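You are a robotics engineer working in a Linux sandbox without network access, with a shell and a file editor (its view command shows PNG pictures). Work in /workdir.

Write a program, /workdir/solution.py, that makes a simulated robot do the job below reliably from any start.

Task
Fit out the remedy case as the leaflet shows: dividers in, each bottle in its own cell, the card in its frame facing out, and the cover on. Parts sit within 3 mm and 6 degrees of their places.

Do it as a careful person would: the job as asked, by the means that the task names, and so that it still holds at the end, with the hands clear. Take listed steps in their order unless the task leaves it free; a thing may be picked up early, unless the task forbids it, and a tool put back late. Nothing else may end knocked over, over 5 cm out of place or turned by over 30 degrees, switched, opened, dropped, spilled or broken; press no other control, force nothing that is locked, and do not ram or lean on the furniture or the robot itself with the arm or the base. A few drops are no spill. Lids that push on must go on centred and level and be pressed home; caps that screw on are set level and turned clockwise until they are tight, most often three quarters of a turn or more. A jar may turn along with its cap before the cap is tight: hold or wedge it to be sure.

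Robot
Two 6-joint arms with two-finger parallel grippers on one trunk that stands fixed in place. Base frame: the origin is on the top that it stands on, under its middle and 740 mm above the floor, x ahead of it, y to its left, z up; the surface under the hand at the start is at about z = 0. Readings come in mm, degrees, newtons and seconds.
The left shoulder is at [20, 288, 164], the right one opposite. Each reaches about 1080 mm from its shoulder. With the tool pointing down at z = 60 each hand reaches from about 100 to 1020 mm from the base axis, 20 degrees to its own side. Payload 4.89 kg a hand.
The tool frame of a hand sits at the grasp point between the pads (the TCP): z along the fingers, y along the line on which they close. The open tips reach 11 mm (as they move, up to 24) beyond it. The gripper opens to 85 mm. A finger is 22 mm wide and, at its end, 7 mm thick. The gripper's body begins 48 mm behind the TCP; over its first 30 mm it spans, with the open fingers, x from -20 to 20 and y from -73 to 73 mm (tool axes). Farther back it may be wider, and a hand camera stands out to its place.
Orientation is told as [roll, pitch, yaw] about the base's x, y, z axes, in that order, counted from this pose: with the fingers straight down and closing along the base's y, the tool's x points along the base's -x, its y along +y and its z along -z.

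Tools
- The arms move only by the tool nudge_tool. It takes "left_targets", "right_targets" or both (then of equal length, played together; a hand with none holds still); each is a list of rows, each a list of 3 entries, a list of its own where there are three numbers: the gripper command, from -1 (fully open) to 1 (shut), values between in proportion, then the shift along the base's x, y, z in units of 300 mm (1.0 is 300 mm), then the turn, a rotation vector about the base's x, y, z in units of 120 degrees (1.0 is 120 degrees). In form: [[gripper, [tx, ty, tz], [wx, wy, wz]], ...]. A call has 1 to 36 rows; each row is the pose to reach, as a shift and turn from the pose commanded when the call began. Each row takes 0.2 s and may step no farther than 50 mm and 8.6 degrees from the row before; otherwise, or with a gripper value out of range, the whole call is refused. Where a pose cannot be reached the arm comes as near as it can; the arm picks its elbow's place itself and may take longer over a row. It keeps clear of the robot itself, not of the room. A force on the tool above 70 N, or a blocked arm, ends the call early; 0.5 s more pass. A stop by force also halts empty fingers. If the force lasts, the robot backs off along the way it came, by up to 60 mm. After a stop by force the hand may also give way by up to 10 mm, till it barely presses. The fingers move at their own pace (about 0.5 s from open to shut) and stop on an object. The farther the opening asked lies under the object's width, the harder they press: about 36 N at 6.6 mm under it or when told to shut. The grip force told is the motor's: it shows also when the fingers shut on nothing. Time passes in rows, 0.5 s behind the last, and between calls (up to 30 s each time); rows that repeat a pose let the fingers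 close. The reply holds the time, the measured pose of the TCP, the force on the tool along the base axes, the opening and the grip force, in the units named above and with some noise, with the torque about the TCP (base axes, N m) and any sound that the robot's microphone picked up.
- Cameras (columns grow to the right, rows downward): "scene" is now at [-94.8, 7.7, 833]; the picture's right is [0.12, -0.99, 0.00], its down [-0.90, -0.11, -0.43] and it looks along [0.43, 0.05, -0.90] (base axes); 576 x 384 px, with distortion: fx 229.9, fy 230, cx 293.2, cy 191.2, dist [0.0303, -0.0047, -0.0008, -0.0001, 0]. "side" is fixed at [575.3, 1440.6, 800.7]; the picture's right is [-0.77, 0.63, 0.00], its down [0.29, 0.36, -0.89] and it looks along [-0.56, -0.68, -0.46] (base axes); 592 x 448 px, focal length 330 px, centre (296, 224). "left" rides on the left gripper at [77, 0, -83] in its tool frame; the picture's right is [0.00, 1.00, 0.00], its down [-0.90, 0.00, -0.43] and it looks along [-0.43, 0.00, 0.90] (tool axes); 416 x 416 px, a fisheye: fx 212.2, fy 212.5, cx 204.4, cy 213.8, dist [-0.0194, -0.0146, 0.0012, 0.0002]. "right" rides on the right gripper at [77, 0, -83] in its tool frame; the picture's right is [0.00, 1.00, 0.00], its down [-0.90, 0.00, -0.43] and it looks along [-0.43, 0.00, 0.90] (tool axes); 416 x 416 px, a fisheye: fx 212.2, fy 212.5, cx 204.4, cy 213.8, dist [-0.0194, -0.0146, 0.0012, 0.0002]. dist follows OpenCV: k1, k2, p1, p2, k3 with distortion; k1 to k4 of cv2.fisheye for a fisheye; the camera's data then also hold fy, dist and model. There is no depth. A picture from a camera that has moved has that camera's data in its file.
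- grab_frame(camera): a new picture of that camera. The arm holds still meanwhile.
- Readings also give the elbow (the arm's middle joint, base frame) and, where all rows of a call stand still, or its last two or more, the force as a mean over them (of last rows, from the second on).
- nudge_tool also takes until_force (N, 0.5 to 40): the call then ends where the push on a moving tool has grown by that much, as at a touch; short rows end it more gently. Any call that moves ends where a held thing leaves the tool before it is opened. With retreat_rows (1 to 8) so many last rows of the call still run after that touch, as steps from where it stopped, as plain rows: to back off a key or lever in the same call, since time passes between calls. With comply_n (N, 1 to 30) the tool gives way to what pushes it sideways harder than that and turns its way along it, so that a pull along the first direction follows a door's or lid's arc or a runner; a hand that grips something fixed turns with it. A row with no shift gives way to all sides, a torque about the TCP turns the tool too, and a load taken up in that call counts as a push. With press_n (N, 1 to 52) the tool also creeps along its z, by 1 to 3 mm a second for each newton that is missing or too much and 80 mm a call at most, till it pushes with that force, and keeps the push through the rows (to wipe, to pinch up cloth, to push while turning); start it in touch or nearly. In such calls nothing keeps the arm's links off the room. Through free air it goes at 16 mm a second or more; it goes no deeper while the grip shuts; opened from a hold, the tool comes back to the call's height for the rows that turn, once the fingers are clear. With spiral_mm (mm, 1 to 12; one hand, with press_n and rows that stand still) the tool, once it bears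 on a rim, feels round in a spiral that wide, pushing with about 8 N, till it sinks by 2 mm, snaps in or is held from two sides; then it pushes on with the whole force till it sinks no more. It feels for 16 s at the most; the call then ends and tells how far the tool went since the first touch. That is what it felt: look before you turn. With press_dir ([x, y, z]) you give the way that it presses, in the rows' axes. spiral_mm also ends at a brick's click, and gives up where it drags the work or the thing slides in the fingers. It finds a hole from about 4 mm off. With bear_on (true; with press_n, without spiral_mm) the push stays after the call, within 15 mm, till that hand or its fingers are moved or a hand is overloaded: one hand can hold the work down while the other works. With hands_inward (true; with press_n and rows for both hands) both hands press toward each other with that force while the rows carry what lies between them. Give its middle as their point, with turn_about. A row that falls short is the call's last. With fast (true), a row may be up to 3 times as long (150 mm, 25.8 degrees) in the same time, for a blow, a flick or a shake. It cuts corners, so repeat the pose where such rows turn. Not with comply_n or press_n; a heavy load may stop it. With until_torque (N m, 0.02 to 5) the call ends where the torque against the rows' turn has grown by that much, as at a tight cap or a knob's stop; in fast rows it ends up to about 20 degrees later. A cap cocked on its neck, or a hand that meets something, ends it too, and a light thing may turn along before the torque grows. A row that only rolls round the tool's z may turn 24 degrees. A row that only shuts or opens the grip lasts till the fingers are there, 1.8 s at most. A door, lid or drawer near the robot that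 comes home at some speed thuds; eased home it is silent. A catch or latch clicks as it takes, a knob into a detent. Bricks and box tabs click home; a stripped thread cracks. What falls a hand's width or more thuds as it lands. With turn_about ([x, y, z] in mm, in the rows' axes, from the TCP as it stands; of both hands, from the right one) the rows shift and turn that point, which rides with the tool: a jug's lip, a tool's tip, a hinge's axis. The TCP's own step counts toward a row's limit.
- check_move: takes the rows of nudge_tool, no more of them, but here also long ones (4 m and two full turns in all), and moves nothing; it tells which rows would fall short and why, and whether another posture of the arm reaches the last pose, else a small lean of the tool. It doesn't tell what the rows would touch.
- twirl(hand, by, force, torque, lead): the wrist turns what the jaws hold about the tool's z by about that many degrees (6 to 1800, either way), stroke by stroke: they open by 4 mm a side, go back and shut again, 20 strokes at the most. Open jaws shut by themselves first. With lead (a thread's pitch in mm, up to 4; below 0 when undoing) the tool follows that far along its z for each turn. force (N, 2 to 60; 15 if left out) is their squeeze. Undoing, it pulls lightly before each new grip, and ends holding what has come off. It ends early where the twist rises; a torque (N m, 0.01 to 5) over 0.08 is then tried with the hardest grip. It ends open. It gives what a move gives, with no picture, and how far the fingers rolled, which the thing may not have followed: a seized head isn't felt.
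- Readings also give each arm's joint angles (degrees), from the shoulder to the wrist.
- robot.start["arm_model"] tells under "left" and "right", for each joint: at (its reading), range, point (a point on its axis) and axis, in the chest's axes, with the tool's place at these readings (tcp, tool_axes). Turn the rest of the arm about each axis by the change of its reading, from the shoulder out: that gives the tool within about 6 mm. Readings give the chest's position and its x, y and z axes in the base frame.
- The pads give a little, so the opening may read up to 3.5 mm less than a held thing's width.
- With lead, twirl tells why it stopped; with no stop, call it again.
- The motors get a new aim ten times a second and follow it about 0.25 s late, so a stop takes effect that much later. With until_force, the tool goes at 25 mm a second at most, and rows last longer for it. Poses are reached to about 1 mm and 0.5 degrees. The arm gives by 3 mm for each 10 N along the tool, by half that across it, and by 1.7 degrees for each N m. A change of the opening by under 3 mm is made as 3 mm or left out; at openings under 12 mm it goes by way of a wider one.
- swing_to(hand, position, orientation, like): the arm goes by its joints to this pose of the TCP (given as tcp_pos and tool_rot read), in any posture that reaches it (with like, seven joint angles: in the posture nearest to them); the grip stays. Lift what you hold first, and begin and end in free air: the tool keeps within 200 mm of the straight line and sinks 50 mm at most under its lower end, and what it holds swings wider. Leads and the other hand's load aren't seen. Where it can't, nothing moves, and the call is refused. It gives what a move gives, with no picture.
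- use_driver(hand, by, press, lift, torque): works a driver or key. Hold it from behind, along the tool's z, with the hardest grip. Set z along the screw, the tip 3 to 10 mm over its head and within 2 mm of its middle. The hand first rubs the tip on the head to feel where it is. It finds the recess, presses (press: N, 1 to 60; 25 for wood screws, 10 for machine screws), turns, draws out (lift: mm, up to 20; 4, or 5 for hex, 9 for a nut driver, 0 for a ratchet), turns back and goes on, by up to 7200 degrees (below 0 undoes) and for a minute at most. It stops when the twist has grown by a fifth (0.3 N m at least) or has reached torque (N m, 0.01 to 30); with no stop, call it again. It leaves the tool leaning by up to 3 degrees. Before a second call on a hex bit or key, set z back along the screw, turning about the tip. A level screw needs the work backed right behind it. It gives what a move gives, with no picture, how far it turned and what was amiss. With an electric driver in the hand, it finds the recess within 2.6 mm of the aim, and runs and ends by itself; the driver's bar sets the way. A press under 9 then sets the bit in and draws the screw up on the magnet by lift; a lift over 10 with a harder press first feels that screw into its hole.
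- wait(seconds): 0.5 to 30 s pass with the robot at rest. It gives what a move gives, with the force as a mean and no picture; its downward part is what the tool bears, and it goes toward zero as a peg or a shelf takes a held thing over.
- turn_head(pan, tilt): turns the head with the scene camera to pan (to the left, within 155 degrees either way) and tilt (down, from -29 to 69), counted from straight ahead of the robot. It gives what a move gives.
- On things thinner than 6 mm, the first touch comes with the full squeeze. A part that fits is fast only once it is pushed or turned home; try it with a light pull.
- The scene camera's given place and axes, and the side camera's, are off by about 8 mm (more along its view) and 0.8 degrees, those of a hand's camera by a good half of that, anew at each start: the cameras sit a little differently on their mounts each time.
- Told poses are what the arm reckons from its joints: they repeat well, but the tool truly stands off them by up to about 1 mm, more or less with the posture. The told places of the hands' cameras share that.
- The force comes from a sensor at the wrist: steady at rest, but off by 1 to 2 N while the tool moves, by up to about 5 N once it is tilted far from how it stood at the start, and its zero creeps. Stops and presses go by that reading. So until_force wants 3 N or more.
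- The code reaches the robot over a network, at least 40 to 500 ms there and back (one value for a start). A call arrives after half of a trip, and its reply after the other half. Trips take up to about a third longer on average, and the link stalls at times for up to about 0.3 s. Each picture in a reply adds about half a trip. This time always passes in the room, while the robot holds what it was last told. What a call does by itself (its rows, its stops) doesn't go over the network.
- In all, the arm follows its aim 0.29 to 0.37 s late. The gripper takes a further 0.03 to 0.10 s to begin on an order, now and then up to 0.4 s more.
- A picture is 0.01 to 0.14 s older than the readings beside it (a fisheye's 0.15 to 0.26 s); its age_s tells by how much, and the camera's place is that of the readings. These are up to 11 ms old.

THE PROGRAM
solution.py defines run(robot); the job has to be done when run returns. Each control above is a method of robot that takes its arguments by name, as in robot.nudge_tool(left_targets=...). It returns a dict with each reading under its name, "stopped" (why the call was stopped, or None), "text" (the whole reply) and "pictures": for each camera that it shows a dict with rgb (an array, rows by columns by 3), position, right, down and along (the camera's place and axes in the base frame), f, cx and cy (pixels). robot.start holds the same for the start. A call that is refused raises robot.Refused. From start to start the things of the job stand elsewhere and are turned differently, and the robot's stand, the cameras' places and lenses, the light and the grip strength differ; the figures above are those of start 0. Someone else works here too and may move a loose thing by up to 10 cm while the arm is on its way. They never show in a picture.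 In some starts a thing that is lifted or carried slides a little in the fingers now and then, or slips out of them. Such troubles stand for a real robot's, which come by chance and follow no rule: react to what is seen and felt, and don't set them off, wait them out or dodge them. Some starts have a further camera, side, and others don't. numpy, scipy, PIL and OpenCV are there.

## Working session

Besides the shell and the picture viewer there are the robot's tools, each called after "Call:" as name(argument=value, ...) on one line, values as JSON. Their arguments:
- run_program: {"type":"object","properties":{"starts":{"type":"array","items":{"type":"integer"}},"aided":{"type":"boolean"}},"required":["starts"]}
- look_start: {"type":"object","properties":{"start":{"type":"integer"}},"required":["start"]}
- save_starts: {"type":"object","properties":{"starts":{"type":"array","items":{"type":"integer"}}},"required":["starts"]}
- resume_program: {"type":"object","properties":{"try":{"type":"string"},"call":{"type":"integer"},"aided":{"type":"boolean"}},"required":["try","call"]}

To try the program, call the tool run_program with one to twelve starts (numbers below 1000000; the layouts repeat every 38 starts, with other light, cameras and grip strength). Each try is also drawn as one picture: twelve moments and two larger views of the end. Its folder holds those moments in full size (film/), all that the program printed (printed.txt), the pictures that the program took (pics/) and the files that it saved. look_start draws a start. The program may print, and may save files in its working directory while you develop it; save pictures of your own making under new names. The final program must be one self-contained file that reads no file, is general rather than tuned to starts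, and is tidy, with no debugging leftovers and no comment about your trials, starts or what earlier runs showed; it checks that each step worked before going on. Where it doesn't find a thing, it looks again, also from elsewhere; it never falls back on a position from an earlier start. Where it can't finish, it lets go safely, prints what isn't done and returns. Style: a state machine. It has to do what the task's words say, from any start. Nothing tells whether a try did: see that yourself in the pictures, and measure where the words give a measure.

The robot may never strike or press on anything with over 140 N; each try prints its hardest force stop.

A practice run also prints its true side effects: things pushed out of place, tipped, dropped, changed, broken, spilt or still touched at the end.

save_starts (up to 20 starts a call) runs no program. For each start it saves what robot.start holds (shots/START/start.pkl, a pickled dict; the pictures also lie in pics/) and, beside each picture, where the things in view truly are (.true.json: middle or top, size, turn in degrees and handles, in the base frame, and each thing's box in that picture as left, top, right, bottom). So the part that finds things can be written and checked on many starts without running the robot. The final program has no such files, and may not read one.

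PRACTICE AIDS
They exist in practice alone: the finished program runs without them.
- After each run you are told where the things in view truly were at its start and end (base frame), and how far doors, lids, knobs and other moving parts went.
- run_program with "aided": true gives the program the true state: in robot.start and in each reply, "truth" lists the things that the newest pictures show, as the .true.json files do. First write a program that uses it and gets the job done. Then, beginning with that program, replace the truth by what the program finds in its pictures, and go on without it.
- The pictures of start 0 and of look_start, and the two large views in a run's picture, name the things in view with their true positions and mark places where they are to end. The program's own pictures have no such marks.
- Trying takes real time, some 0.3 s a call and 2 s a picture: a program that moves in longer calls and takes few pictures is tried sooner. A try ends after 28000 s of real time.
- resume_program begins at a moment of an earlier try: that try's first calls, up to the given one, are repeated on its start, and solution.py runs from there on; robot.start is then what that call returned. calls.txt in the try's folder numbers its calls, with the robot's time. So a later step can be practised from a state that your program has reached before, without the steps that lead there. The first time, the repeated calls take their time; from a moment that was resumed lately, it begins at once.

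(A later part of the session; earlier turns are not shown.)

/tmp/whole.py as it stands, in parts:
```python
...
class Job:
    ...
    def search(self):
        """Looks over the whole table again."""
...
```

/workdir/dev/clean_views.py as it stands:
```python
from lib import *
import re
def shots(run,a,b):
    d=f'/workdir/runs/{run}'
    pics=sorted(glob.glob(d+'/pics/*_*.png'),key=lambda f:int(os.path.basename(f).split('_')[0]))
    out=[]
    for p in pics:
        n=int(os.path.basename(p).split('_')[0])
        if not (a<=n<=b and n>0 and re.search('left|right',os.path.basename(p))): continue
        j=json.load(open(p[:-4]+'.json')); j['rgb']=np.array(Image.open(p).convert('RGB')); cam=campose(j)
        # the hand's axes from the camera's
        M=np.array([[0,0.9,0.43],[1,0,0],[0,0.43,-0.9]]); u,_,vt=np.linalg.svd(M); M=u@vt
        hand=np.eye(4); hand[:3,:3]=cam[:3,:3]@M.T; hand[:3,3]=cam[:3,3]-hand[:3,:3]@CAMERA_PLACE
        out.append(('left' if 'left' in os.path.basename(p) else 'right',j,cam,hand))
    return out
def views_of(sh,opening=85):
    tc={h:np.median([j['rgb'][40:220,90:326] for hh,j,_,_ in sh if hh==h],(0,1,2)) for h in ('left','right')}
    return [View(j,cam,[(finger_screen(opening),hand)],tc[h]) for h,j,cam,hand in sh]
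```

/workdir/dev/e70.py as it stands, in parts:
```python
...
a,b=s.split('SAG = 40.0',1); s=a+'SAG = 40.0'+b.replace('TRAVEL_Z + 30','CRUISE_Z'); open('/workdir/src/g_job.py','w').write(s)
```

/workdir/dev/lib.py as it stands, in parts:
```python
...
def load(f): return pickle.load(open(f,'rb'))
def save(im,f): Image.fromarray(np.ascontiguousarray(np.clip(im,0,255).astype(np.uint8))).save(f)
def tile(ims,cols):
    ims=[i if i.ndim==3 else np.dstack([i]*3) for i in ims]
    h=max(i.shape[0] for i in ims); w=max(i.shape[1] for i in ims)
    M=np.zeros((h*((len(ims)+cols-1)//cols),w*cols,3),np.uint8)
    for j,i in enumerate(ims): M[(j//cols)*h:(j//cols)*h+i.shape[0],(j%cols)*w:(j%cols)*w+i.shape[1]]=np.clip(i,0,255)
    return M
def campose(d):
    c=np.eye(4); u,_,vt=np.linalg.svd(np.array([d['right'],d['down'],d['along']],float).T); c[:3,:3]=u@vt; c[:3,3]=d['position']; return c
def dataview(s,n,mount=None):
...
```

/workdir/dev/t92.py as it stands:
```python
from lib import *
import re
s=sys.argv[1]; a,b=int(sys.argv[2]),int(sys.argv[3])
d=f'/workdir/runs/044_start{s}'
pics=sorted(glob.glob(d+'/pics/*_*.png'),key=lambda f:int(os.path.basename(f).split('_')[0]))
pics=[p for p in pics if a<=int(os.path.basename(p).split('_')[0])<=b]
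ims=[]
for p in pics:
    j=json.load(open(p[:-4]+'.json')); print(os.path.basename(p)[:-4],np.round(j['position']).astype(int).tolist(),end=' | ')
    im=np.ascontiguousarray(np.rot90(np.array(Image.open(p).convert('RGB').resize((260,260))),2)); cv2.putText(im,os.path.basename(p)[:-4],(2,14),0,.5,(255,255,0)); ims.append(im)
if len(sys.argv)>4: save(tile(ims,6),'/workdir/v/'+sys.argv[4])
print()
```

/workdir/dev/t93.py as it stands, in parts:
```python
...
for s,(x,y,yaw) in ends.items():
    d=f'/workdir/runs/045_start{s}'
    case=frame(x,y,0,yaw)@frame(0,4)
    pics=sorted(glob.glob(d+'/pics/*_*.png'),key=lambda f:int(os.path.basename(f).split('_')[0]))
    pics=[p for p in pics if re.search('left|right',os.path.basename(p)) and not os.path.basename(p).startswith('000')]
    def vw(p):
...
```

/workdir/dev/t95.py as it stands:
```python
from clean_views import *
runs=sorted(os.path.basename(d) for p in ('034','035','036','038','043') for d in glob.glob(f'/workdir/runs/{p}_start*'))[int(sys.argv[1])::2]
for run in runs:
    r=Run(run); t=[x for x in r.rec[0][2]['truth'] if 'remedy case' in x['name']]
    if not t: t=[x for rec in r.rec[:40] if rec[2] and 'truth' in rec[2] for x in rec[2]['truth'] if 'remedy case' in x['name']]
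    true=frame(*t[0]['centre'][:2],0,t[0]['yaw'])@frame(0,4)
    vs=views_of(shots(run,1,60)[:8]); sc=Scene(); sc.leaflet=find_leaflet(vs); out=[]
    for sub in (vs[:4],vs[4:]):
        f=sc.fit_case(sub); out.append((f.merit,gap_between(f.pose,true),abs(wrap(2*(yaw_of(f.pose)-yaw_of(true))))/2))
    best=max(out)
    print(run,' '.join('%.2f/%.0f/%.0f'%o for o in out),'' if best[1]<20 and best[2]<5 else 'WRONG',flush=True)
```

View /workdir/v/fin45.png

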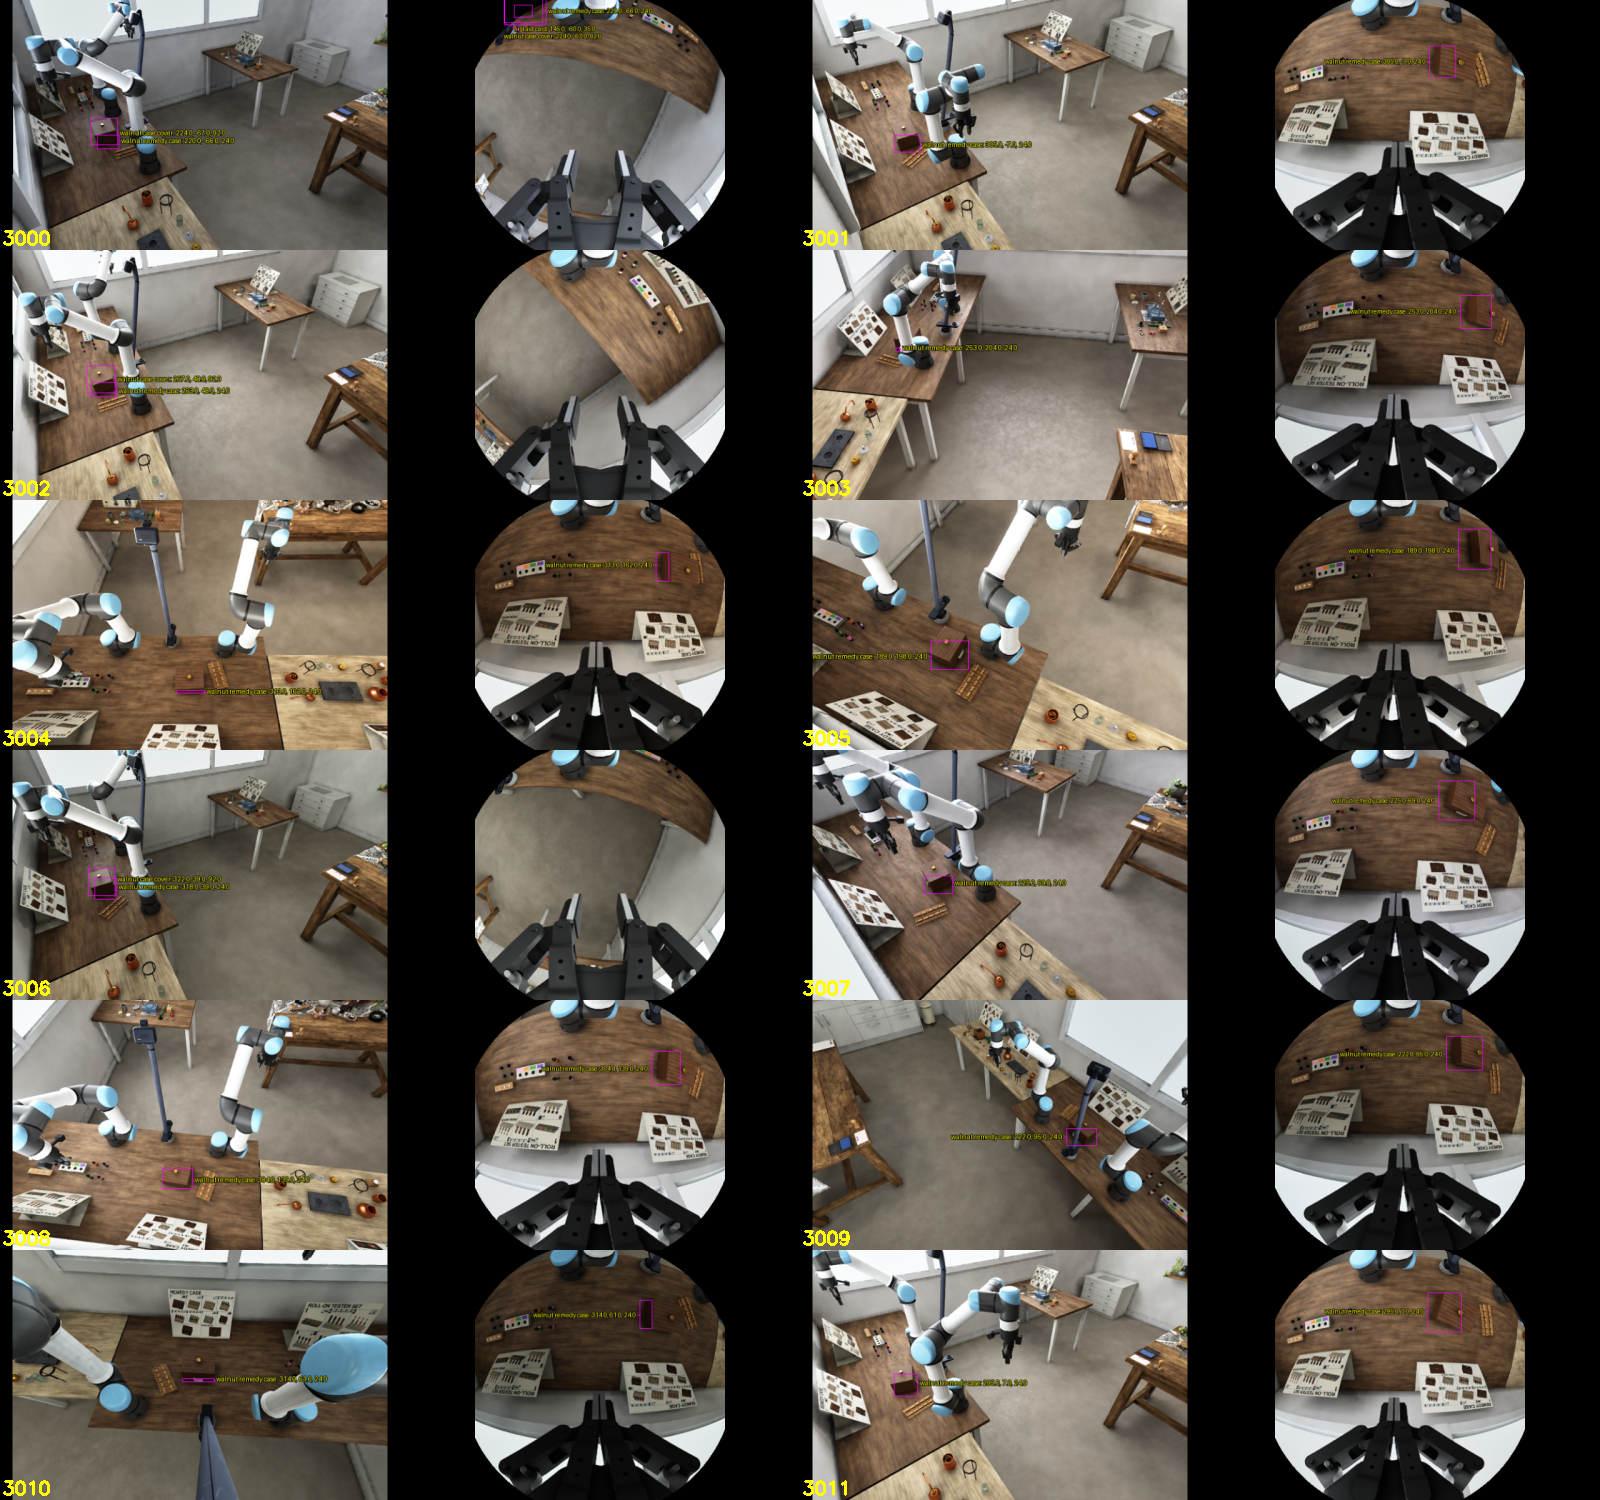

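View /workdir/v/cards45.png

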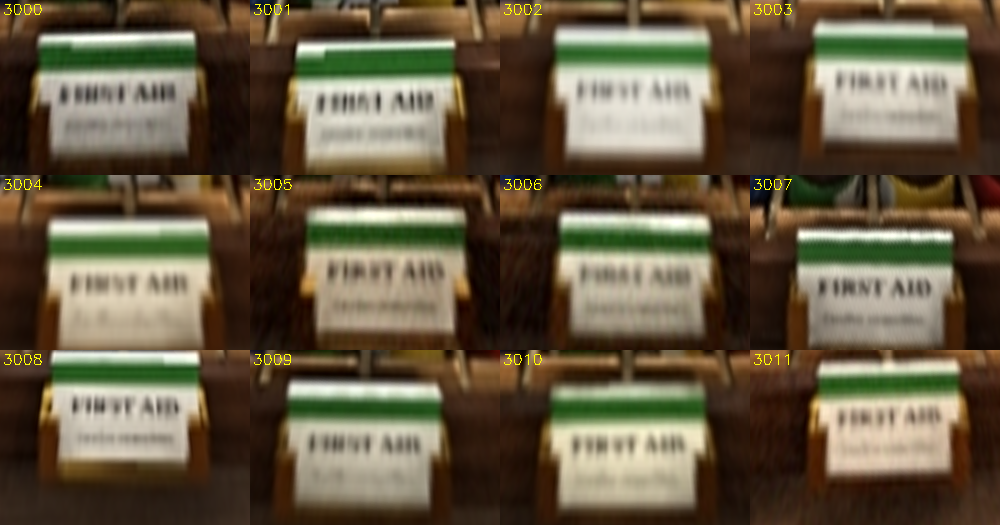

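View /workdir/v/insp45.png

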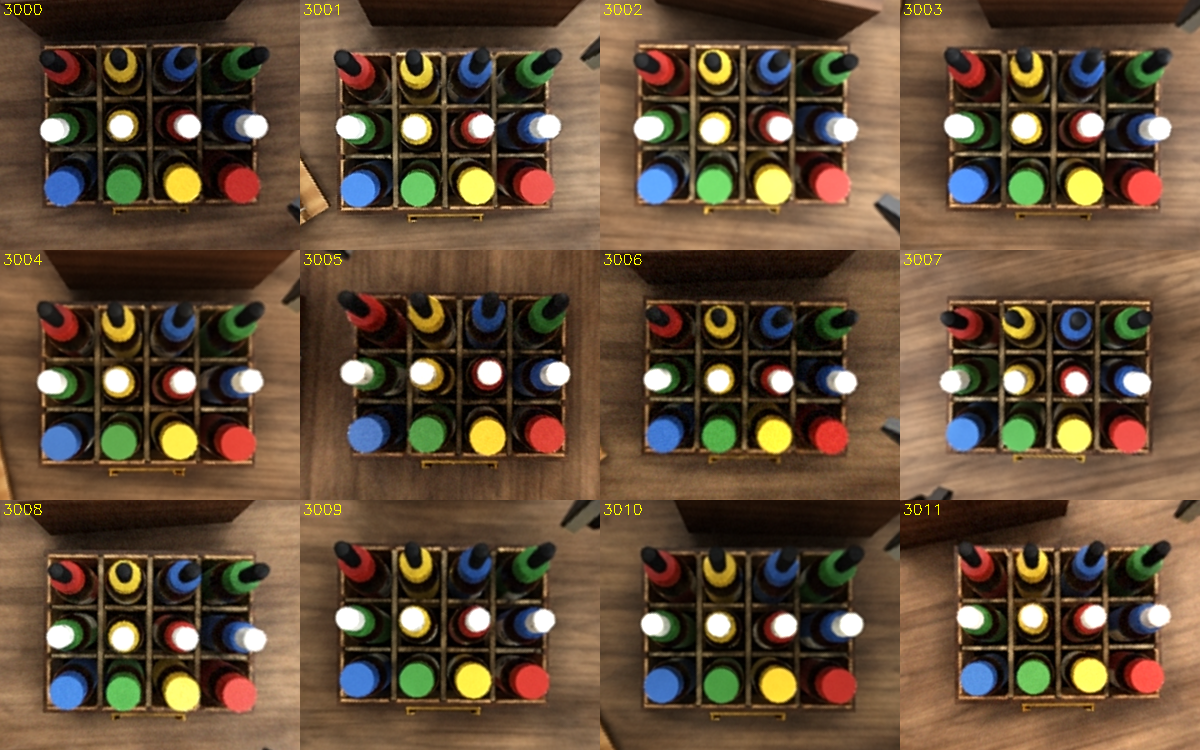

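```bash
cd /workdir/runs; head -5 045_start3006/calls.txt | cut -c1-300; echo; for s in 045_start30*; do echo "== $s $(wc -l < $s/calls.txt)"; grep -n -i -E "left the|leaves|slip|thud|slid|drop|lost" $s/calls.txt | cut -c1-260 | head -12; done; sed -n '300,312p' 045_start3006/calls.txt | cut -c1-260
```

```text
1 0.2 s check_move
2 3.5 s nudge_tool
3 3.6 s check_move
4 6.4 s nudge_tool
5 6.5 s grab_frame

== 045_start3000 553
== 045_start3001 536
== 045_start3002 655
== 045_start3003 520
== 045_start3004 624
== 045_start3005 661
== 045_start3006 678
== 045_start3007 515
== 045_start3008 475
== 045_start3009 473
== 045_start3010 540
== 045_start3011 484
300 580.9 s nudge_tool
301 583.8 s nudge_tool
302 585.4 s nudge_tool
303 585.6 s grab_frame
304 588.4 s nudge_tool
305 590.0 s nudge_tool
306 590.2 s check_move
307 591.7 s nudge_tool
308 593.0 s nudge_tool
309 599.9 s nudge_tool
310 601.5 s nudge_tool
311 603.0 s nudge_tool
312 603.2 s check_move
```

```bash
cd /workdir/dev; cat > t94.py <<'EOF'
from lib import *
import re
ev=[(3002,325),(3002,520),(3003,178),(3004,77),(3004,488),(3005,86),(3005,377),(3005,524),(3006,112),(3006,311),(3006,357),(3006,398),(3007,428),(3010,179)]
rows=[]
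for s,n in ev:
    d=f'/workdir/runs/045_start{s}'
    num=lambda f:int(os.path.basename(f).split('_')[0])
    pics=sorted([p for p in glob.glob(d+'/pics/*_*.png') if re.search('left|right',os.path.basename(p))],key=num)
    before=[p for p in pics if num(p)<n][-3:]
    js={p:json.load(open(p[:-4]+'.json')) for p in pics}
    after=[p for p in pics if num(p)>n and js[p]['position'][2]<375][:3]
    for p in before+after:
        im=np.ascontiguousarray(np.rot90(np.array(Image.open(p).convert('RGB').resize((260,260))),2)); cv2.putText(im,f'{s} {os.path.basename(p)[:-4]}',(2,14),0,.5,(255,255,0)); rows.append(im)
save(tile(rows[:42],6),'/workdir/v/ev45a.png'); save(tile(rows[42:],6),'/workdir/v/ev45b.png')
EOF
timeout 100 python t94.py
```

```text
(no output)
```

View /workdir/v/ev45a.png

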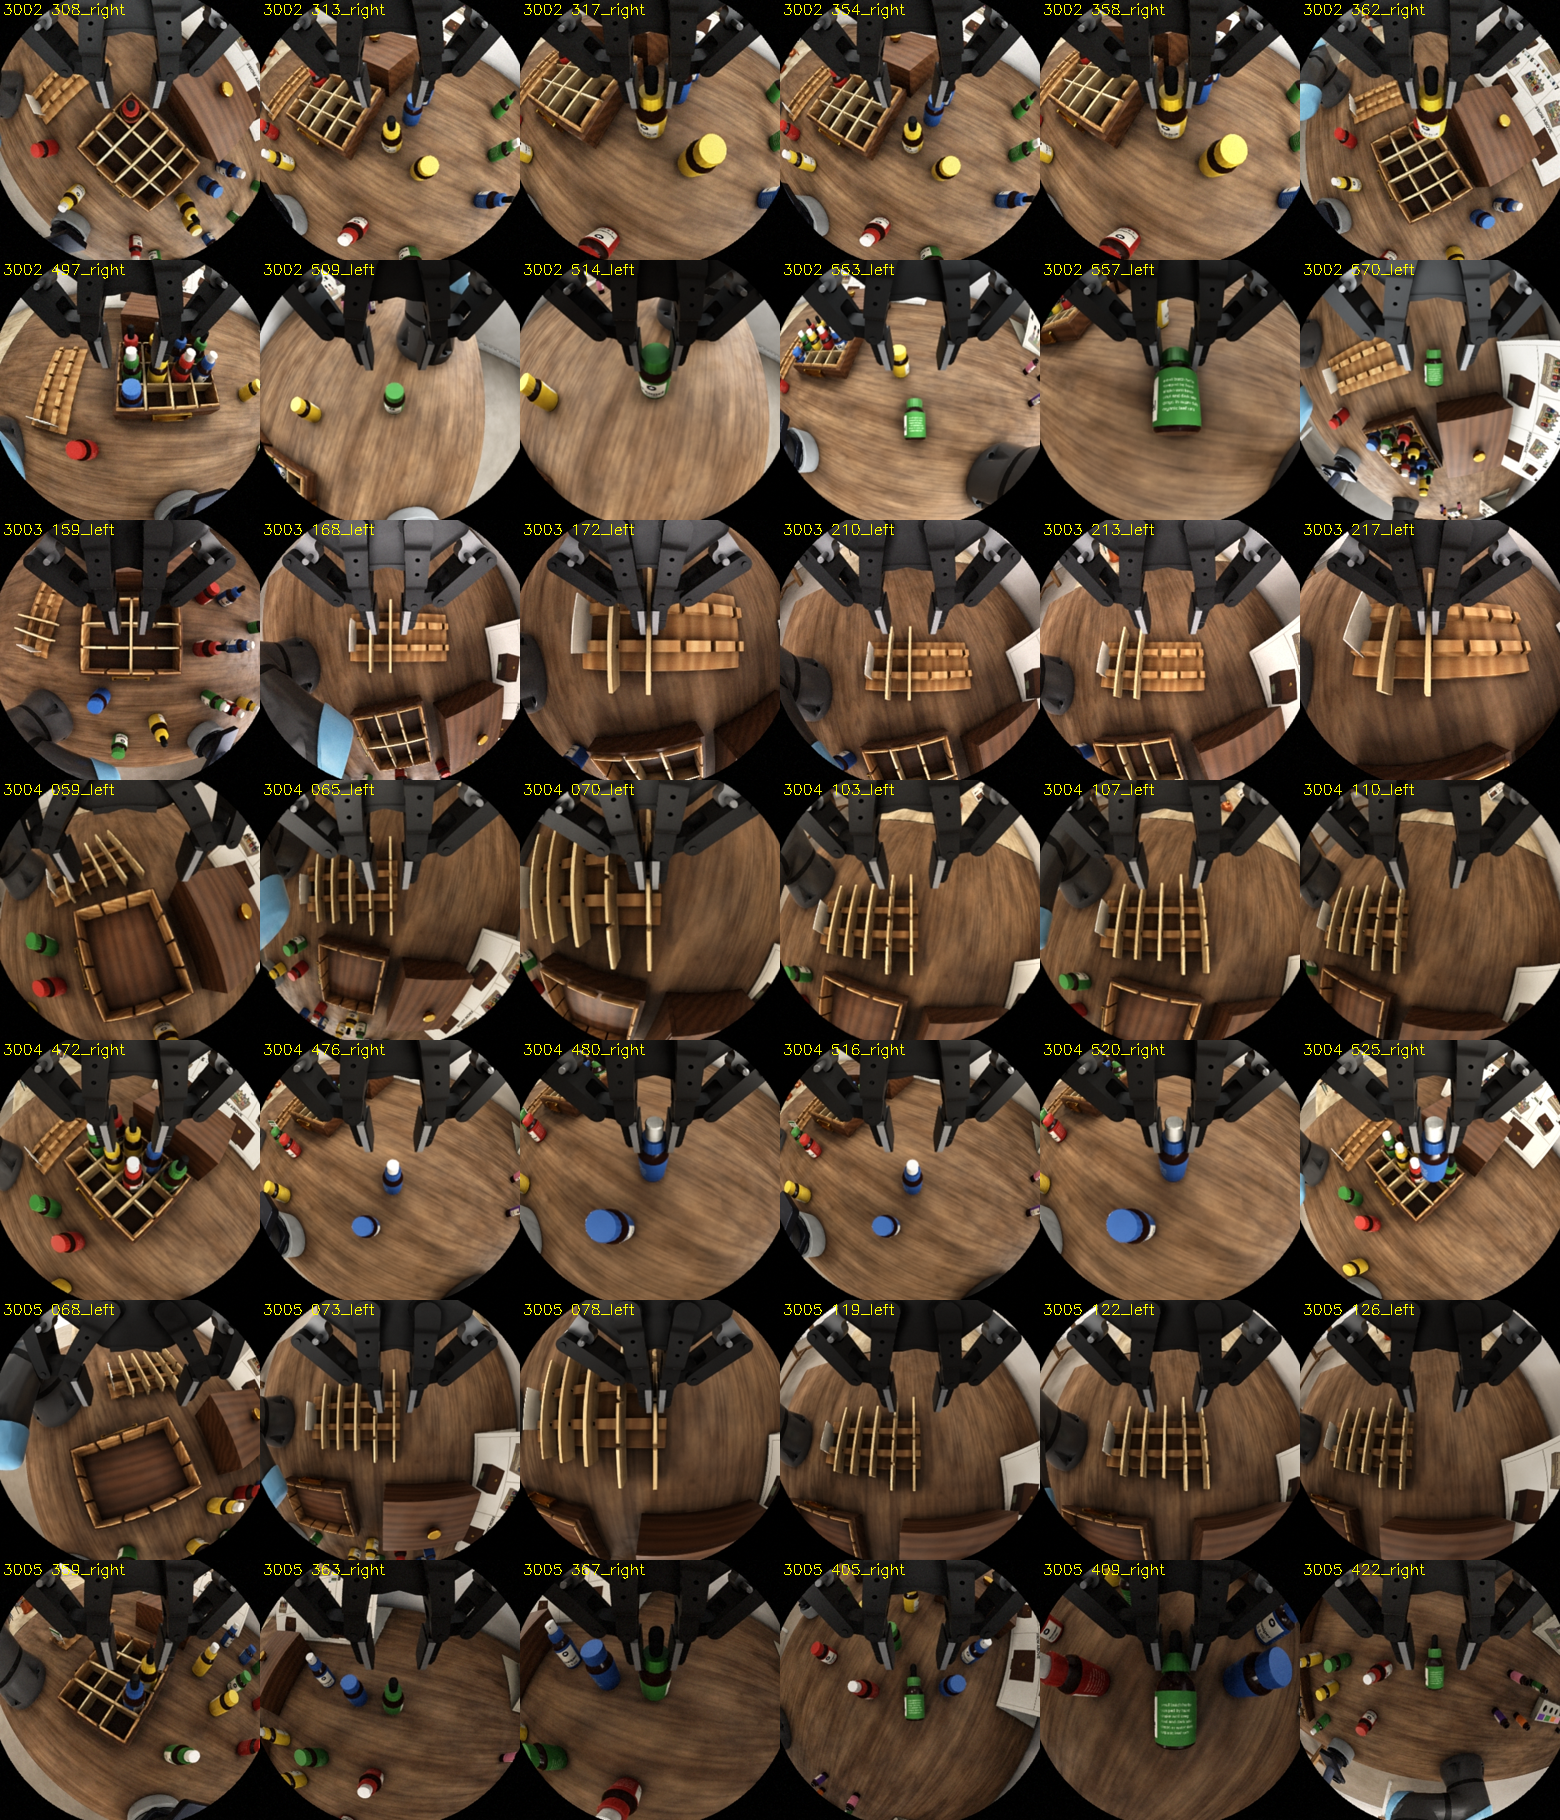

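View /workdir/v/ev45b.png

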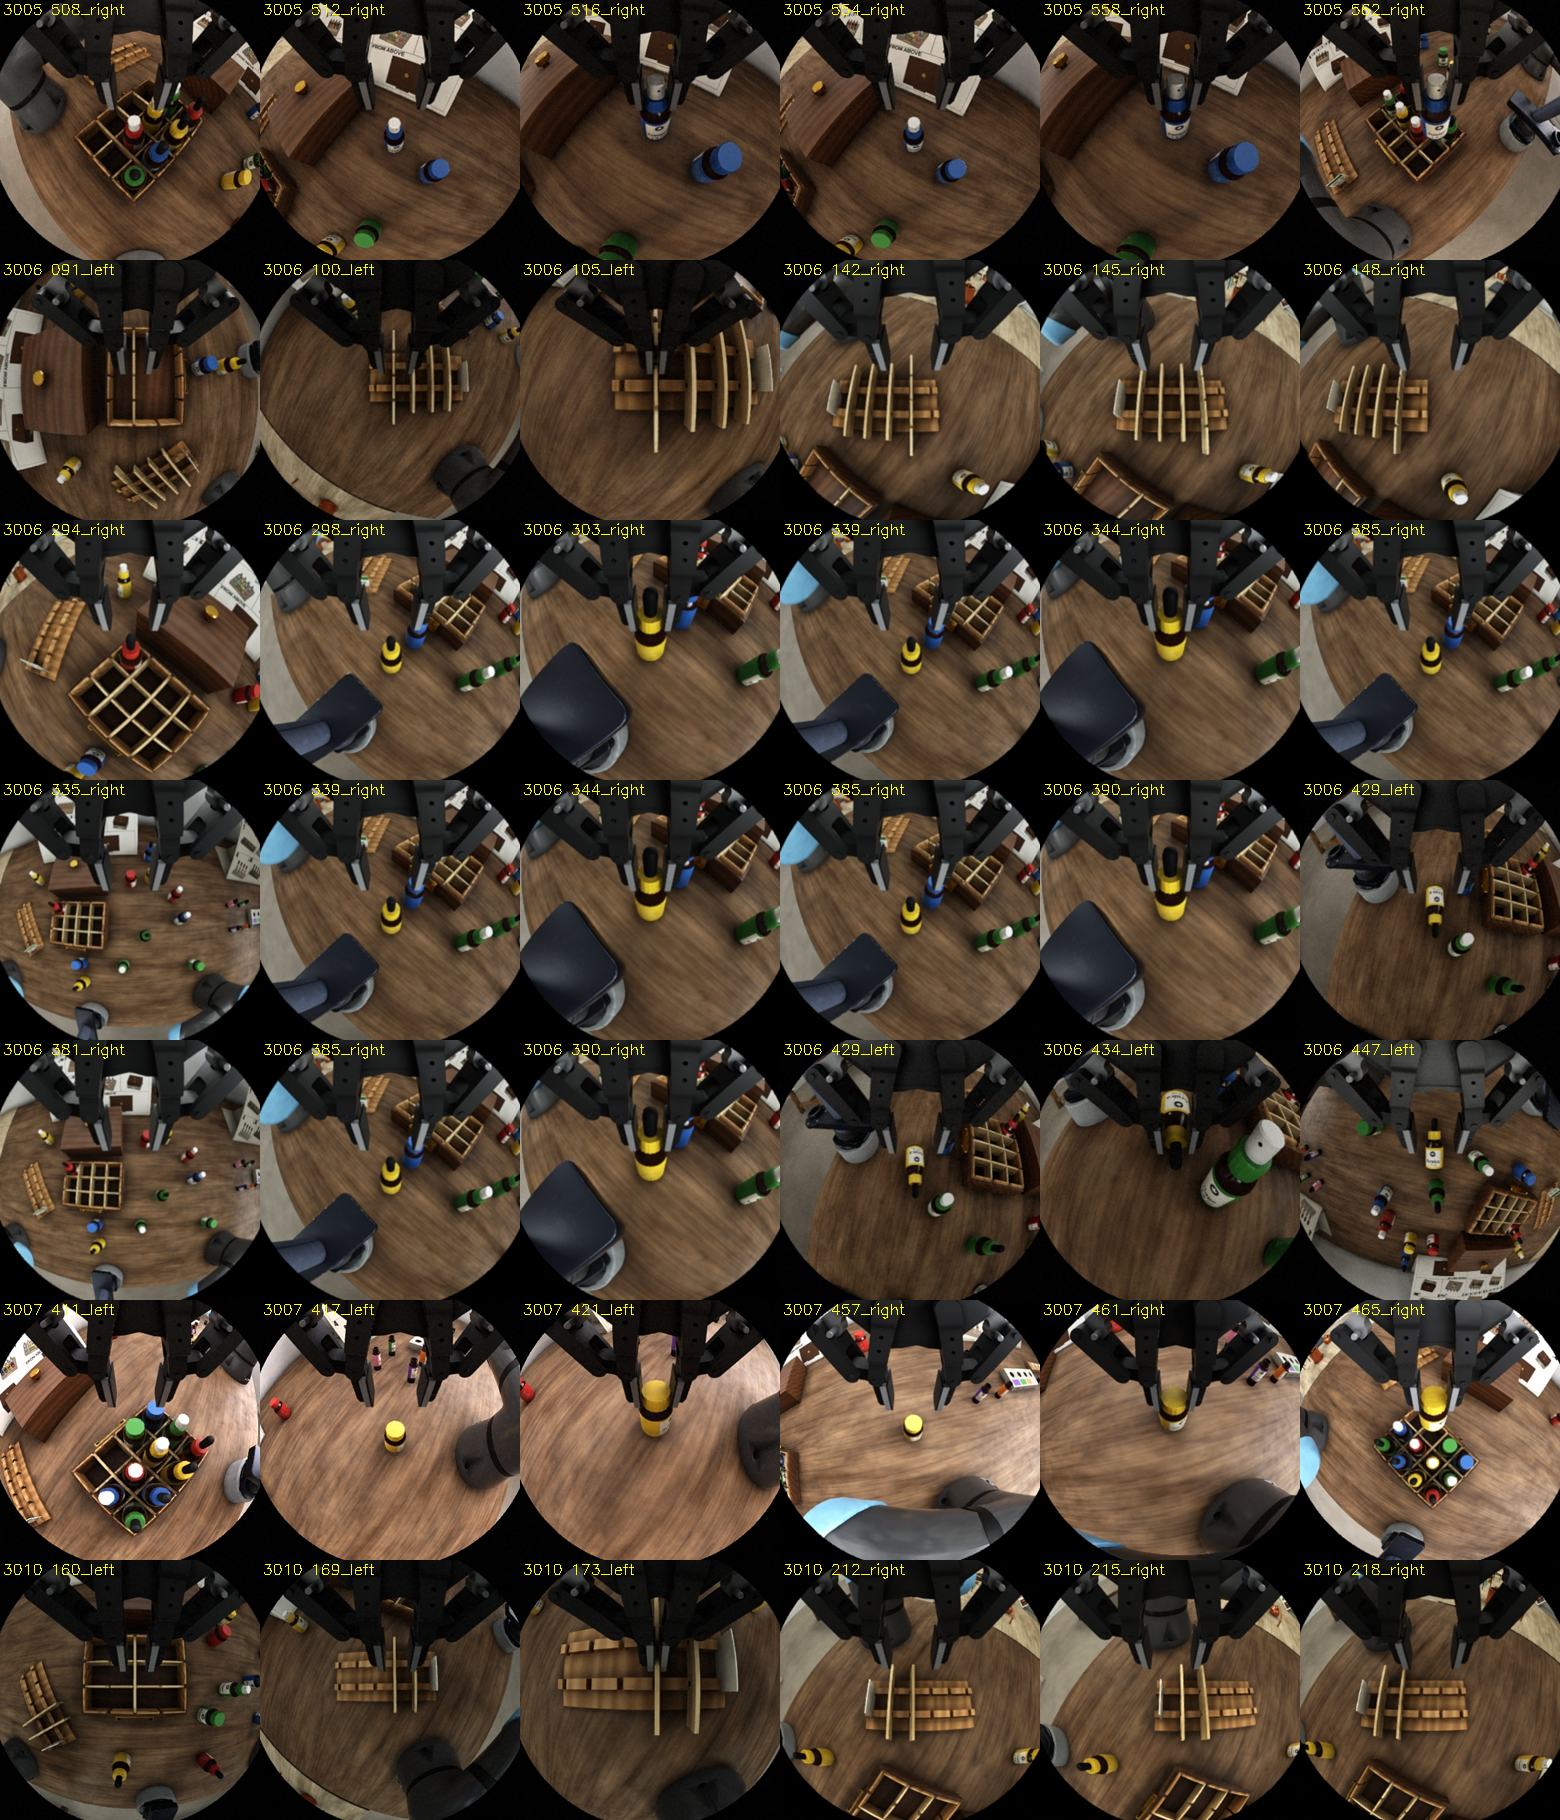

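```bash
cd /workdir/dev; sed 's/044_start/045_start/' t92.py > t95.py
for s in 3008 3000 3001 3011; do echo "== $s"; python t95.py $s 1 999 | sed 's/_left/L/g; s/_right/R/g; s/, /,/g'; done
```

```text
== 3008
006L [269,330,425] | 009L [394,329,383] | 013L [393,109,383] | 016L [270,109,426] | 022R [269,-280,425] | 026R [394,-280,382] | 029R [393,-80,383] | 033R [269,-80,424] | 037R [304,153,237] | 041R [305,127,313] | 044R [330,133,237] | 051L [322,154,238] | 055L [297,150,313] | 059L [307,125,238] | 064L [426,316,267] | 069L [426,316,151] | 074L [334,125,274] | 080L [333,110,200] | 090L [332,109,267] | 099L [391,325,267] | 104L [392,324,150] | 109L [290,126,274] | 114L [289,113,197] | 124L [288,110,267] | 134L [357,333,267] | 138L [356,333,151] | 143L [299,138,275] | 148L [284,140,197] | 158L [281,142,267] | 167L [322,340,267] | 171L [323,340,151] | 175L [292,95,274] | 181L [280,96,198] | 190L [277,98,267] | 199L [280,321,254] | 203L [282,321,138] | 208L [269,184,262] | 213L [254,185,185] | 222L [253,187,255] | 233L [57,-62,243] | 237L [58,-64,170] | 241L [283,225,300] | 247L [282,225,243] | 251L [285,28,243] | 255L [285,29,169] | 259L [318,226,298] | 265L [318,227,243] | 269L [386,-30,243] | 273L [387,-28,169] | 277L [315,183,298] | 283L [316,183,243] | 287L [93,-28,243] | 291L [95,-28,169] | 295L [313,139,299] | 301L [314,138,243] | 305L [104,32,243] | 309L [104,32,170] | 313L [239,227,300] | 319L [239,227,243] | 323L [354,32,242] | 327L [352,34,170] | 331L [257,218,300] | 337L [257,218,244] | 341L [127,248,254] | 345L [126,249,184] | 349L [350,156,315] | 355L [351,156,256] | 359L [168,50,243] | 363L [168,50,170] | 367L [253,131,299] | 373L [254,131,243] | 377L [263,-66,243] | 381L [265,-67,162] | 385L [195,232,291] | 390L [194,229,243] | 395L [105,150,244] | 399L [104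,150,162] | 403L [214,220,292] | 408L [213,220,243] | 414L [237,-214,243] | 419L [238,-214,162] | 423L [210,176,292] | 428L [211,176,243] | 432L [299,-144,243] | 436L [299,-143,162] | 441L [209,132,291] | 446L [210,132,243] | 449L [301,124,273] | 452L [316,154,273] | 461R [241,313,242] | 464R [294,299,242] | 468R [242,312,138] | 472R [226,68,262] | 477R [226,67,185] | 494R [124,150,242] | 498R [423,102,242] | 502R [422,104,189] | 506R [348,159,319] | 510R [242,104,237] | 
== 3000
006L [267,330,425] | 009L [392,330,383] | 013L [392,110,384] | 016L [267,110,425] | 022R [269,-281,425] | 026R [393,-280,382] | 029R [393,-80,383] | 033R [268,-81,425] | 037R [215,-49,238] | 041R [212,-76,312] | 045R [239,-72,237] | 052L [236,-57,238] | 056L [211,-49,313] | 060L [208,-75,238] | 066L [215,202,267] | 071L [214,203,151] | 076L [243,-49,275] | 082L [244,-35,197] | 092L [243,-37,266] | 101L [177,204,267] | 106L [178,204,150] | 111L [198,-48,275] | 116L [200,-34,198] | 126L [198,-36,266] | 136L [142,206,266] | 140L [142,207,151] | 145L [204,-65,274] | 150L [190,-63,198] | 160L [193,-64,267] | 169L [106,209,267] | 173L [106,208,151] | 177L [235,-110,275] | 183L [248,-111,197] | 192L [246,-110,266] | 201L [72,239,256] | 205L [72,240,137] | 210L [180,-19,262] | 215L [166,-17,184] | 224L [168,-18,255] | 243R [-13,-270,254] | 247R [-13,-271,182] | 252R [240,-53,312] | 257R [238,-53,254] | 261R [163,-267,254] | 266R [162,-268,182] | 270R [248,-104,312] | 275R [250,-104,254] | 280R [49,-4,261] | 284R [50,-6,189] | 288R [250,-134,319] | 294R [251,-134,261] | 298R [136,-319,270] | 302R [137,-319,198] | 306R [260,-151,328] | 312R [261,-150,269] | 316R [55,-160,242] | 320R [54,-161,169] | 324R [154,7,299] | 330R [152,6,243] | 334R [72,-240,254] | 338R [74,-242,183] | 342R [262,-91,312] | 348R [263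,-90,255] | 352R [208,-240,242] | 356R [211,-240,169] | 360R [162,-138,298] | 366R [163,-138,242] | 370R [390,-259,242] | 374R [390,-258,170] | 378R [158,-182,300] | 383R [159,-182,242] | 388R [325,-333,242] | 392R [327,-335,161] | 396R [109,10,290] | 401R [106,9,242] | 406R [232,-413,242] | 410R [232,-416,161] | 414R [121,-92,291] | 419R [122,-91,242] | 423R [264,-251,242] | 428R [266,-251,162] | 432R [119,-136,292] | 437R [118,-135,241] | 475L [236,-306,212] | 497L [256,-329,211] | 501L [256,-329,133] | 505L [90,-198,263] | 510L [90,-198,211] | 513L [207,-76,274] | 516L [235,-56,273] | 521L [229,-80,243] | 525L [229,-80,169] | 529L [123,-70,291] | 534L [122,-70,243] | 537L [208,-75,273] | 540L [235,-56,273] | 545L [36,260,243] | 548L [91,258,244] | 551L [-18,264,243] | 555L [37,260,138] | 559L [150,16,262] | 564L [150,17,185] | 577L [37,-52,243] | 581L [328,-22,243] | 585L [325,-21,190] | 589L [258,-89,320] | 593L [156,-27,238] | 
== 3001
006L [269,329,426] | 009L [394,329,383] | 012L [395,109,384] | 016L [270,109,425] | 022R [270,-280,424] | 026R [394,-279,382] | 029R [394,-79,383] | 032R [269,-80,424] | 036R [289,12,237] | 040R [287,-13,313] | 043R [313,-11,238] | 051L [318,6,238] | 054L [292,9,313] | 058L [295,-18,238] | 064L [376,271,268] | 069L [376,272,151] | 073L [327,13,275] | 080L [328,26,197] | 090L [326,24,266] | 099L [344,255,267] | 104L [344,255,150] | 109L [283,12,274] | 114L [284,26,198] | 124L [281,24,266] | 134L [312,238,267] | 138L [312,238,151] | 143L [288,-5,275] | 148L [272,-5,197] | 158L [276,-6,267] | 167L [280,221,268] | 171L [281,222,151] | 175L [286,-50,275] | 181L [272,-50,198] | 190L [274,-50,267] | 199L [235,231,255] | 203L [235,231,138] | 208L [267,39,262] | 213L [251,39,185] | 222L [253,39,255] | 231L [112,94,242] | 235L [113,96,169] | 239L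 [292,98,298] | 245L [292,98,244] | 249L [62,-10,267] | 253L [63,-10,196] | 257L [341,38,325] | 263L [340,38,267] | 330R [38,-279,254] | 334R [38,-278,182] | 339R [332,-87,311] | 344R [332,-87,254] | 348R [118,-258,242] | 352R [118,-257,169] | 357R [305,-140,298] | 362R [306,-141,242] | 373R [164,-343,266] | 377R [165,-341,196] | 381R [338,43,326] | 386R [337,42,267] | 391R [358,-296,242] | 395R [359,-296,170] | 399R [258,73,299] | 404R [258,73,242] | 409R [341,-243,243] | 413R [342,-242,170] | 417R [250,-80,299] | 422R [249,-81,242] | 426R [224,-340,242] | 431R [224,-339,169] | 435R [246,-124,299] | 440R [246,-124,242] | 444R [295,-340,242] | 448R [296,-341,161] | 453R [192,67,291] | 458R [192,65,242] | 462R [427,-208,242] | 466R [428,-208,161] | 470R [208,-34,291] | 476R [208,-34,242] | 480R [442,-314,243] | 484R [443,-312,161] | 488R [206,-77,291] | 493R [205,-78,242] | 497R [252,-215,242] | 502R [251,-216,161] | 506R [201,-122,291] | 511R [202,-122,242] | 514R [320,-20,272] | 517R [296,6,272] | 524R [265,96,242] | 527R [215,71,242] | 530R [314,121,242] | 534R [263,96,138] | 538R [226,-79,261] | 543R [226,-79,184] | 556R [123,5,242] | 560R [421,-76,242] | 564R [422,-76,189] | 568R [348,14,319] | 572R [242,-44,236] | 
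== 3011
006L [270,330,425] | 009L [394,330,383] | 012L [394,110,383] | 016L [269,111,426] | 022R [269,-280,425] | 026R [393,-280,382] | 029R [393,-80,382] | 032R [268,-79,424] | 036R [290,20,238] | 040R [288,-6,312] | 043R [314,-3,237] | 051L [311,22,238] | 054L [286,24,313] | 058L [289,-2,238] | 064L [372,328,267] | 069L [372,328,151] | 074L [324,22,275] | 080L [326,37,198] | 090L [325,34,266] | 099L [336,320,267] | 104L [336,320,150] | 109L [281,34,275] | 114L [284,46,197] | 124L [282,44,267] | 134L [300,312,267] | 138L [300,312,151] | 143L [282,15,275] | 148L [267,17,197] | 158L [269,15,267] | 167L [265,305,267] | 171L [266,305,151] | 175L [271,-30,275] | 181L [258,-27,198] | 189L [271,-30,275] | 194L [259,-28,198] | 203L [257,-29,267] | 212L [224,326,255] | 216L [224,326,138] | 221L [267,61,262] | 226L [252,66,185] | 235L [254,64,255] | 244L [279,-87,243] | 248L [278,-89,169] | 252L [293,96,298] | 258L [293,97,243] | 262L [347,-120,244] | 266L [347,-120,170] | 270L [328,91,299] | 276L [327,92,242] | 282R [374,-280,242] | 286R [375,-280,168] | 291R [279,-81,298] | 296R [280,-80,242] | 300R [152,-182,243] | 304R [152,-181,169] | 309R [268,-123,299] | 314R [268,-123,242] | 318R [237,-268,243] | 322R [237,-268,170] | 327R [243,90,300] | 332R [243,90,242] | 336R [375,-146,243] | 340R [374,-147,169] | 344R [237,-10,299] | 350R [237,-11,242] | 354R [48,-23,242] | 358R [49,-24,170] | 362R [226,-52,299] | 368R [226,-53,243] | 372R [56,-243,254] | 376R [56,-244,183] | 380R [309,-108,314] | 385R [310,-109,254] | 392R [110,2,243] | 396R [109,1,161] | 400R [198,102,291] | 405R [198,103,242] | 410R [91,-151,242] | 414R [91,-152,161] | 418R [194,1,291] | 423R [194,1,242] | 427R [388,-226,243] | 431R [390,-224,161] | 436R [182,-41,291] | 441R [183,-43,242] | 445R [439,-306,242] | 449R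 [439,-305,161] | 453R [170,-85,291] | 459R [170,-85,242] | 462R [310,-5,273] | 465R [288,18,272] | 471R [216,186,242] | 474R [162,174,242] | 477R [269,197,243] | 481R [216,186,137] | 486R [203,-46,261] | 491R [202,-46,184] | 503R [120,56,242] | 507R [422,19,243] | 511R [422,18,189] | 516R [339,18,319] | 520R [224,-16,236] | 
```

```bash
cd /workdir/dev; python t95.py 3000 428 540 e3000.png >/dev/null; python t95.py 3011 167 203 e3011.png > /dev/null; python - <<'EOF'
from PIL import Image
a=Image.open('/workdir/v/e3000.png'); b=Image.open('/workdir/v/e3011.png')
c=Image.new('RGB',(max(a.width,b.width),a.height+b.height)); c.paste(a,(0,0)); c.paste(b,(0,a.height)); c.save('/workdir/v/e30.png')
EOF
sed -n '438,475p' ../runs/045_start3000/calls.txt | awk '{print $4}' | uniq -c
```

```text
      8 check_move
      2 nudge_tool
      1 grab_frame
      3 nudge_tool
      1 grab_frame
      1 nudge_tool
      1 check_move
      1 nudge_tool
      1 grab_frame
      4 nudge_tool
      1 grab_frame
      1 check_move
      1 nudge_tool
      1 grab_frame
      1 check_move
      1 nudge_tool
      1 grab_frame
      1 check_move
      2 nudge_tool
      1 grab_frame
      3 nudge_tool
      1 grab_frame
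```

View /workdir/v/e30.png

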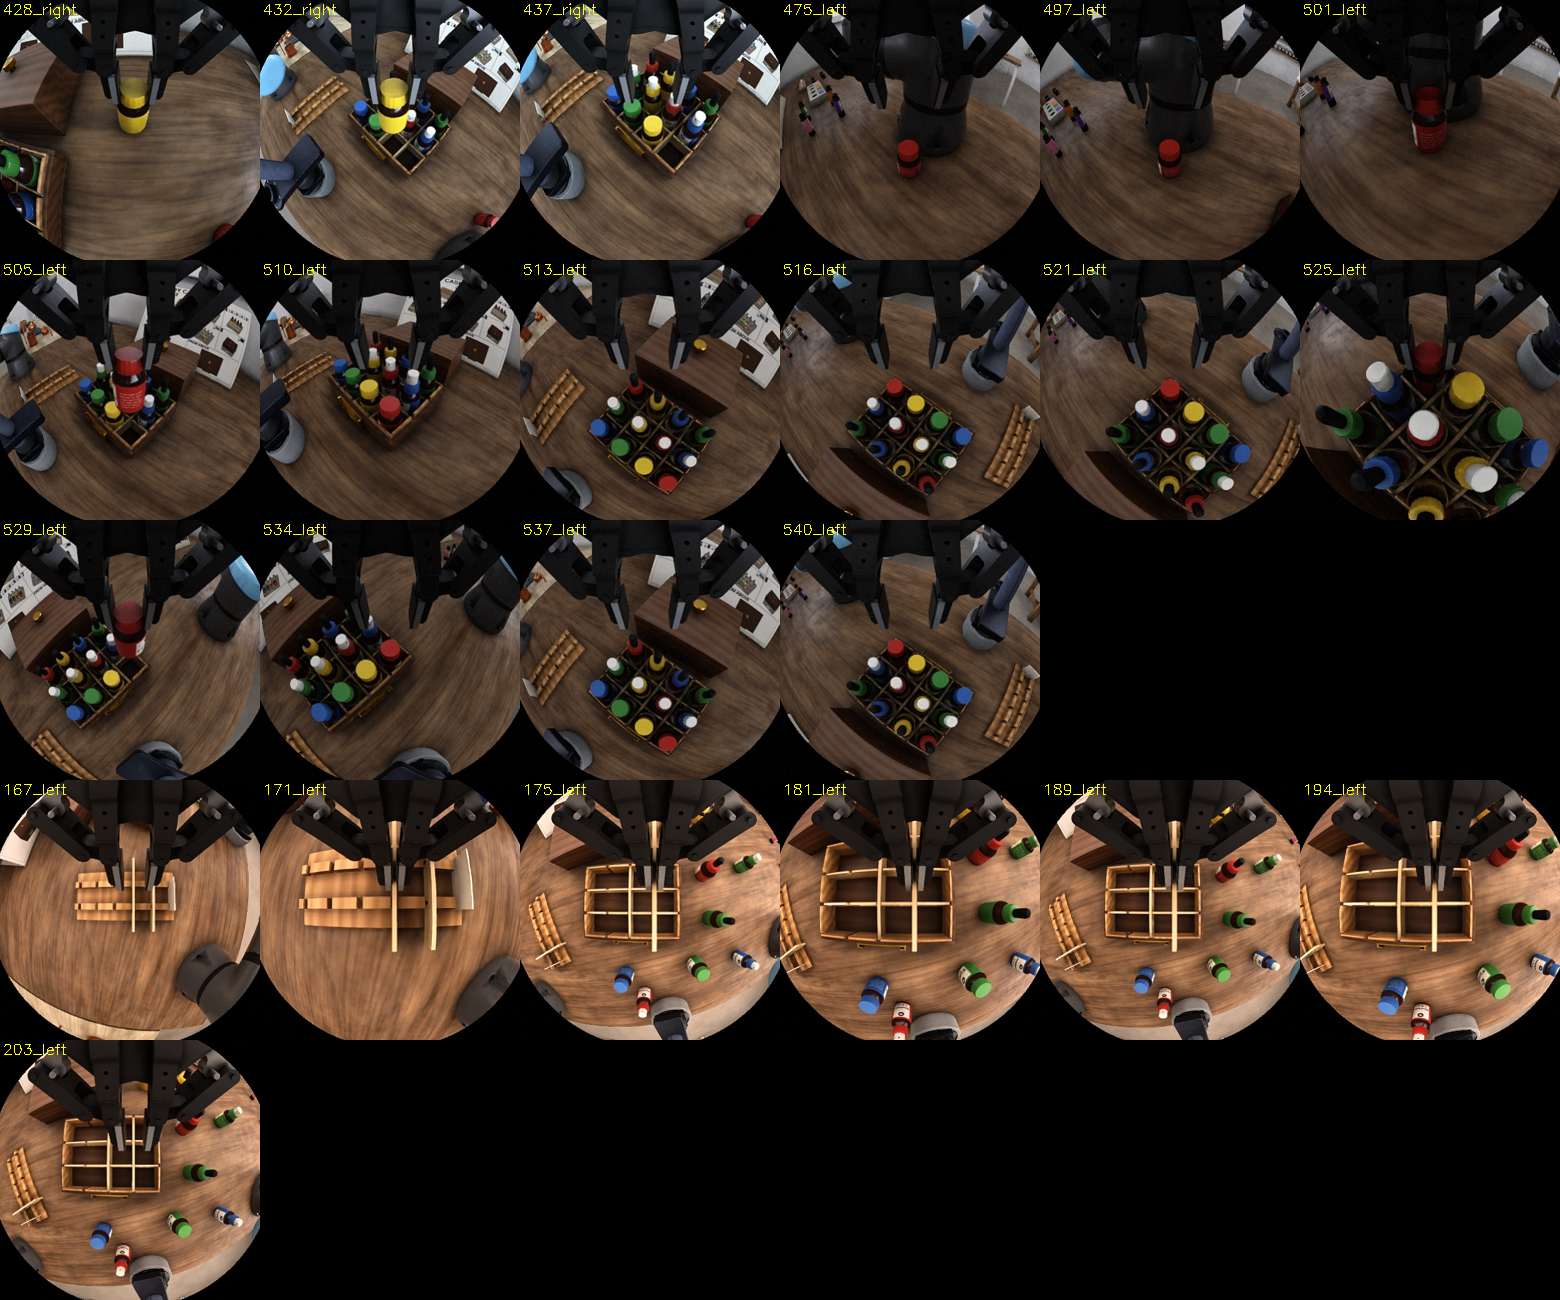

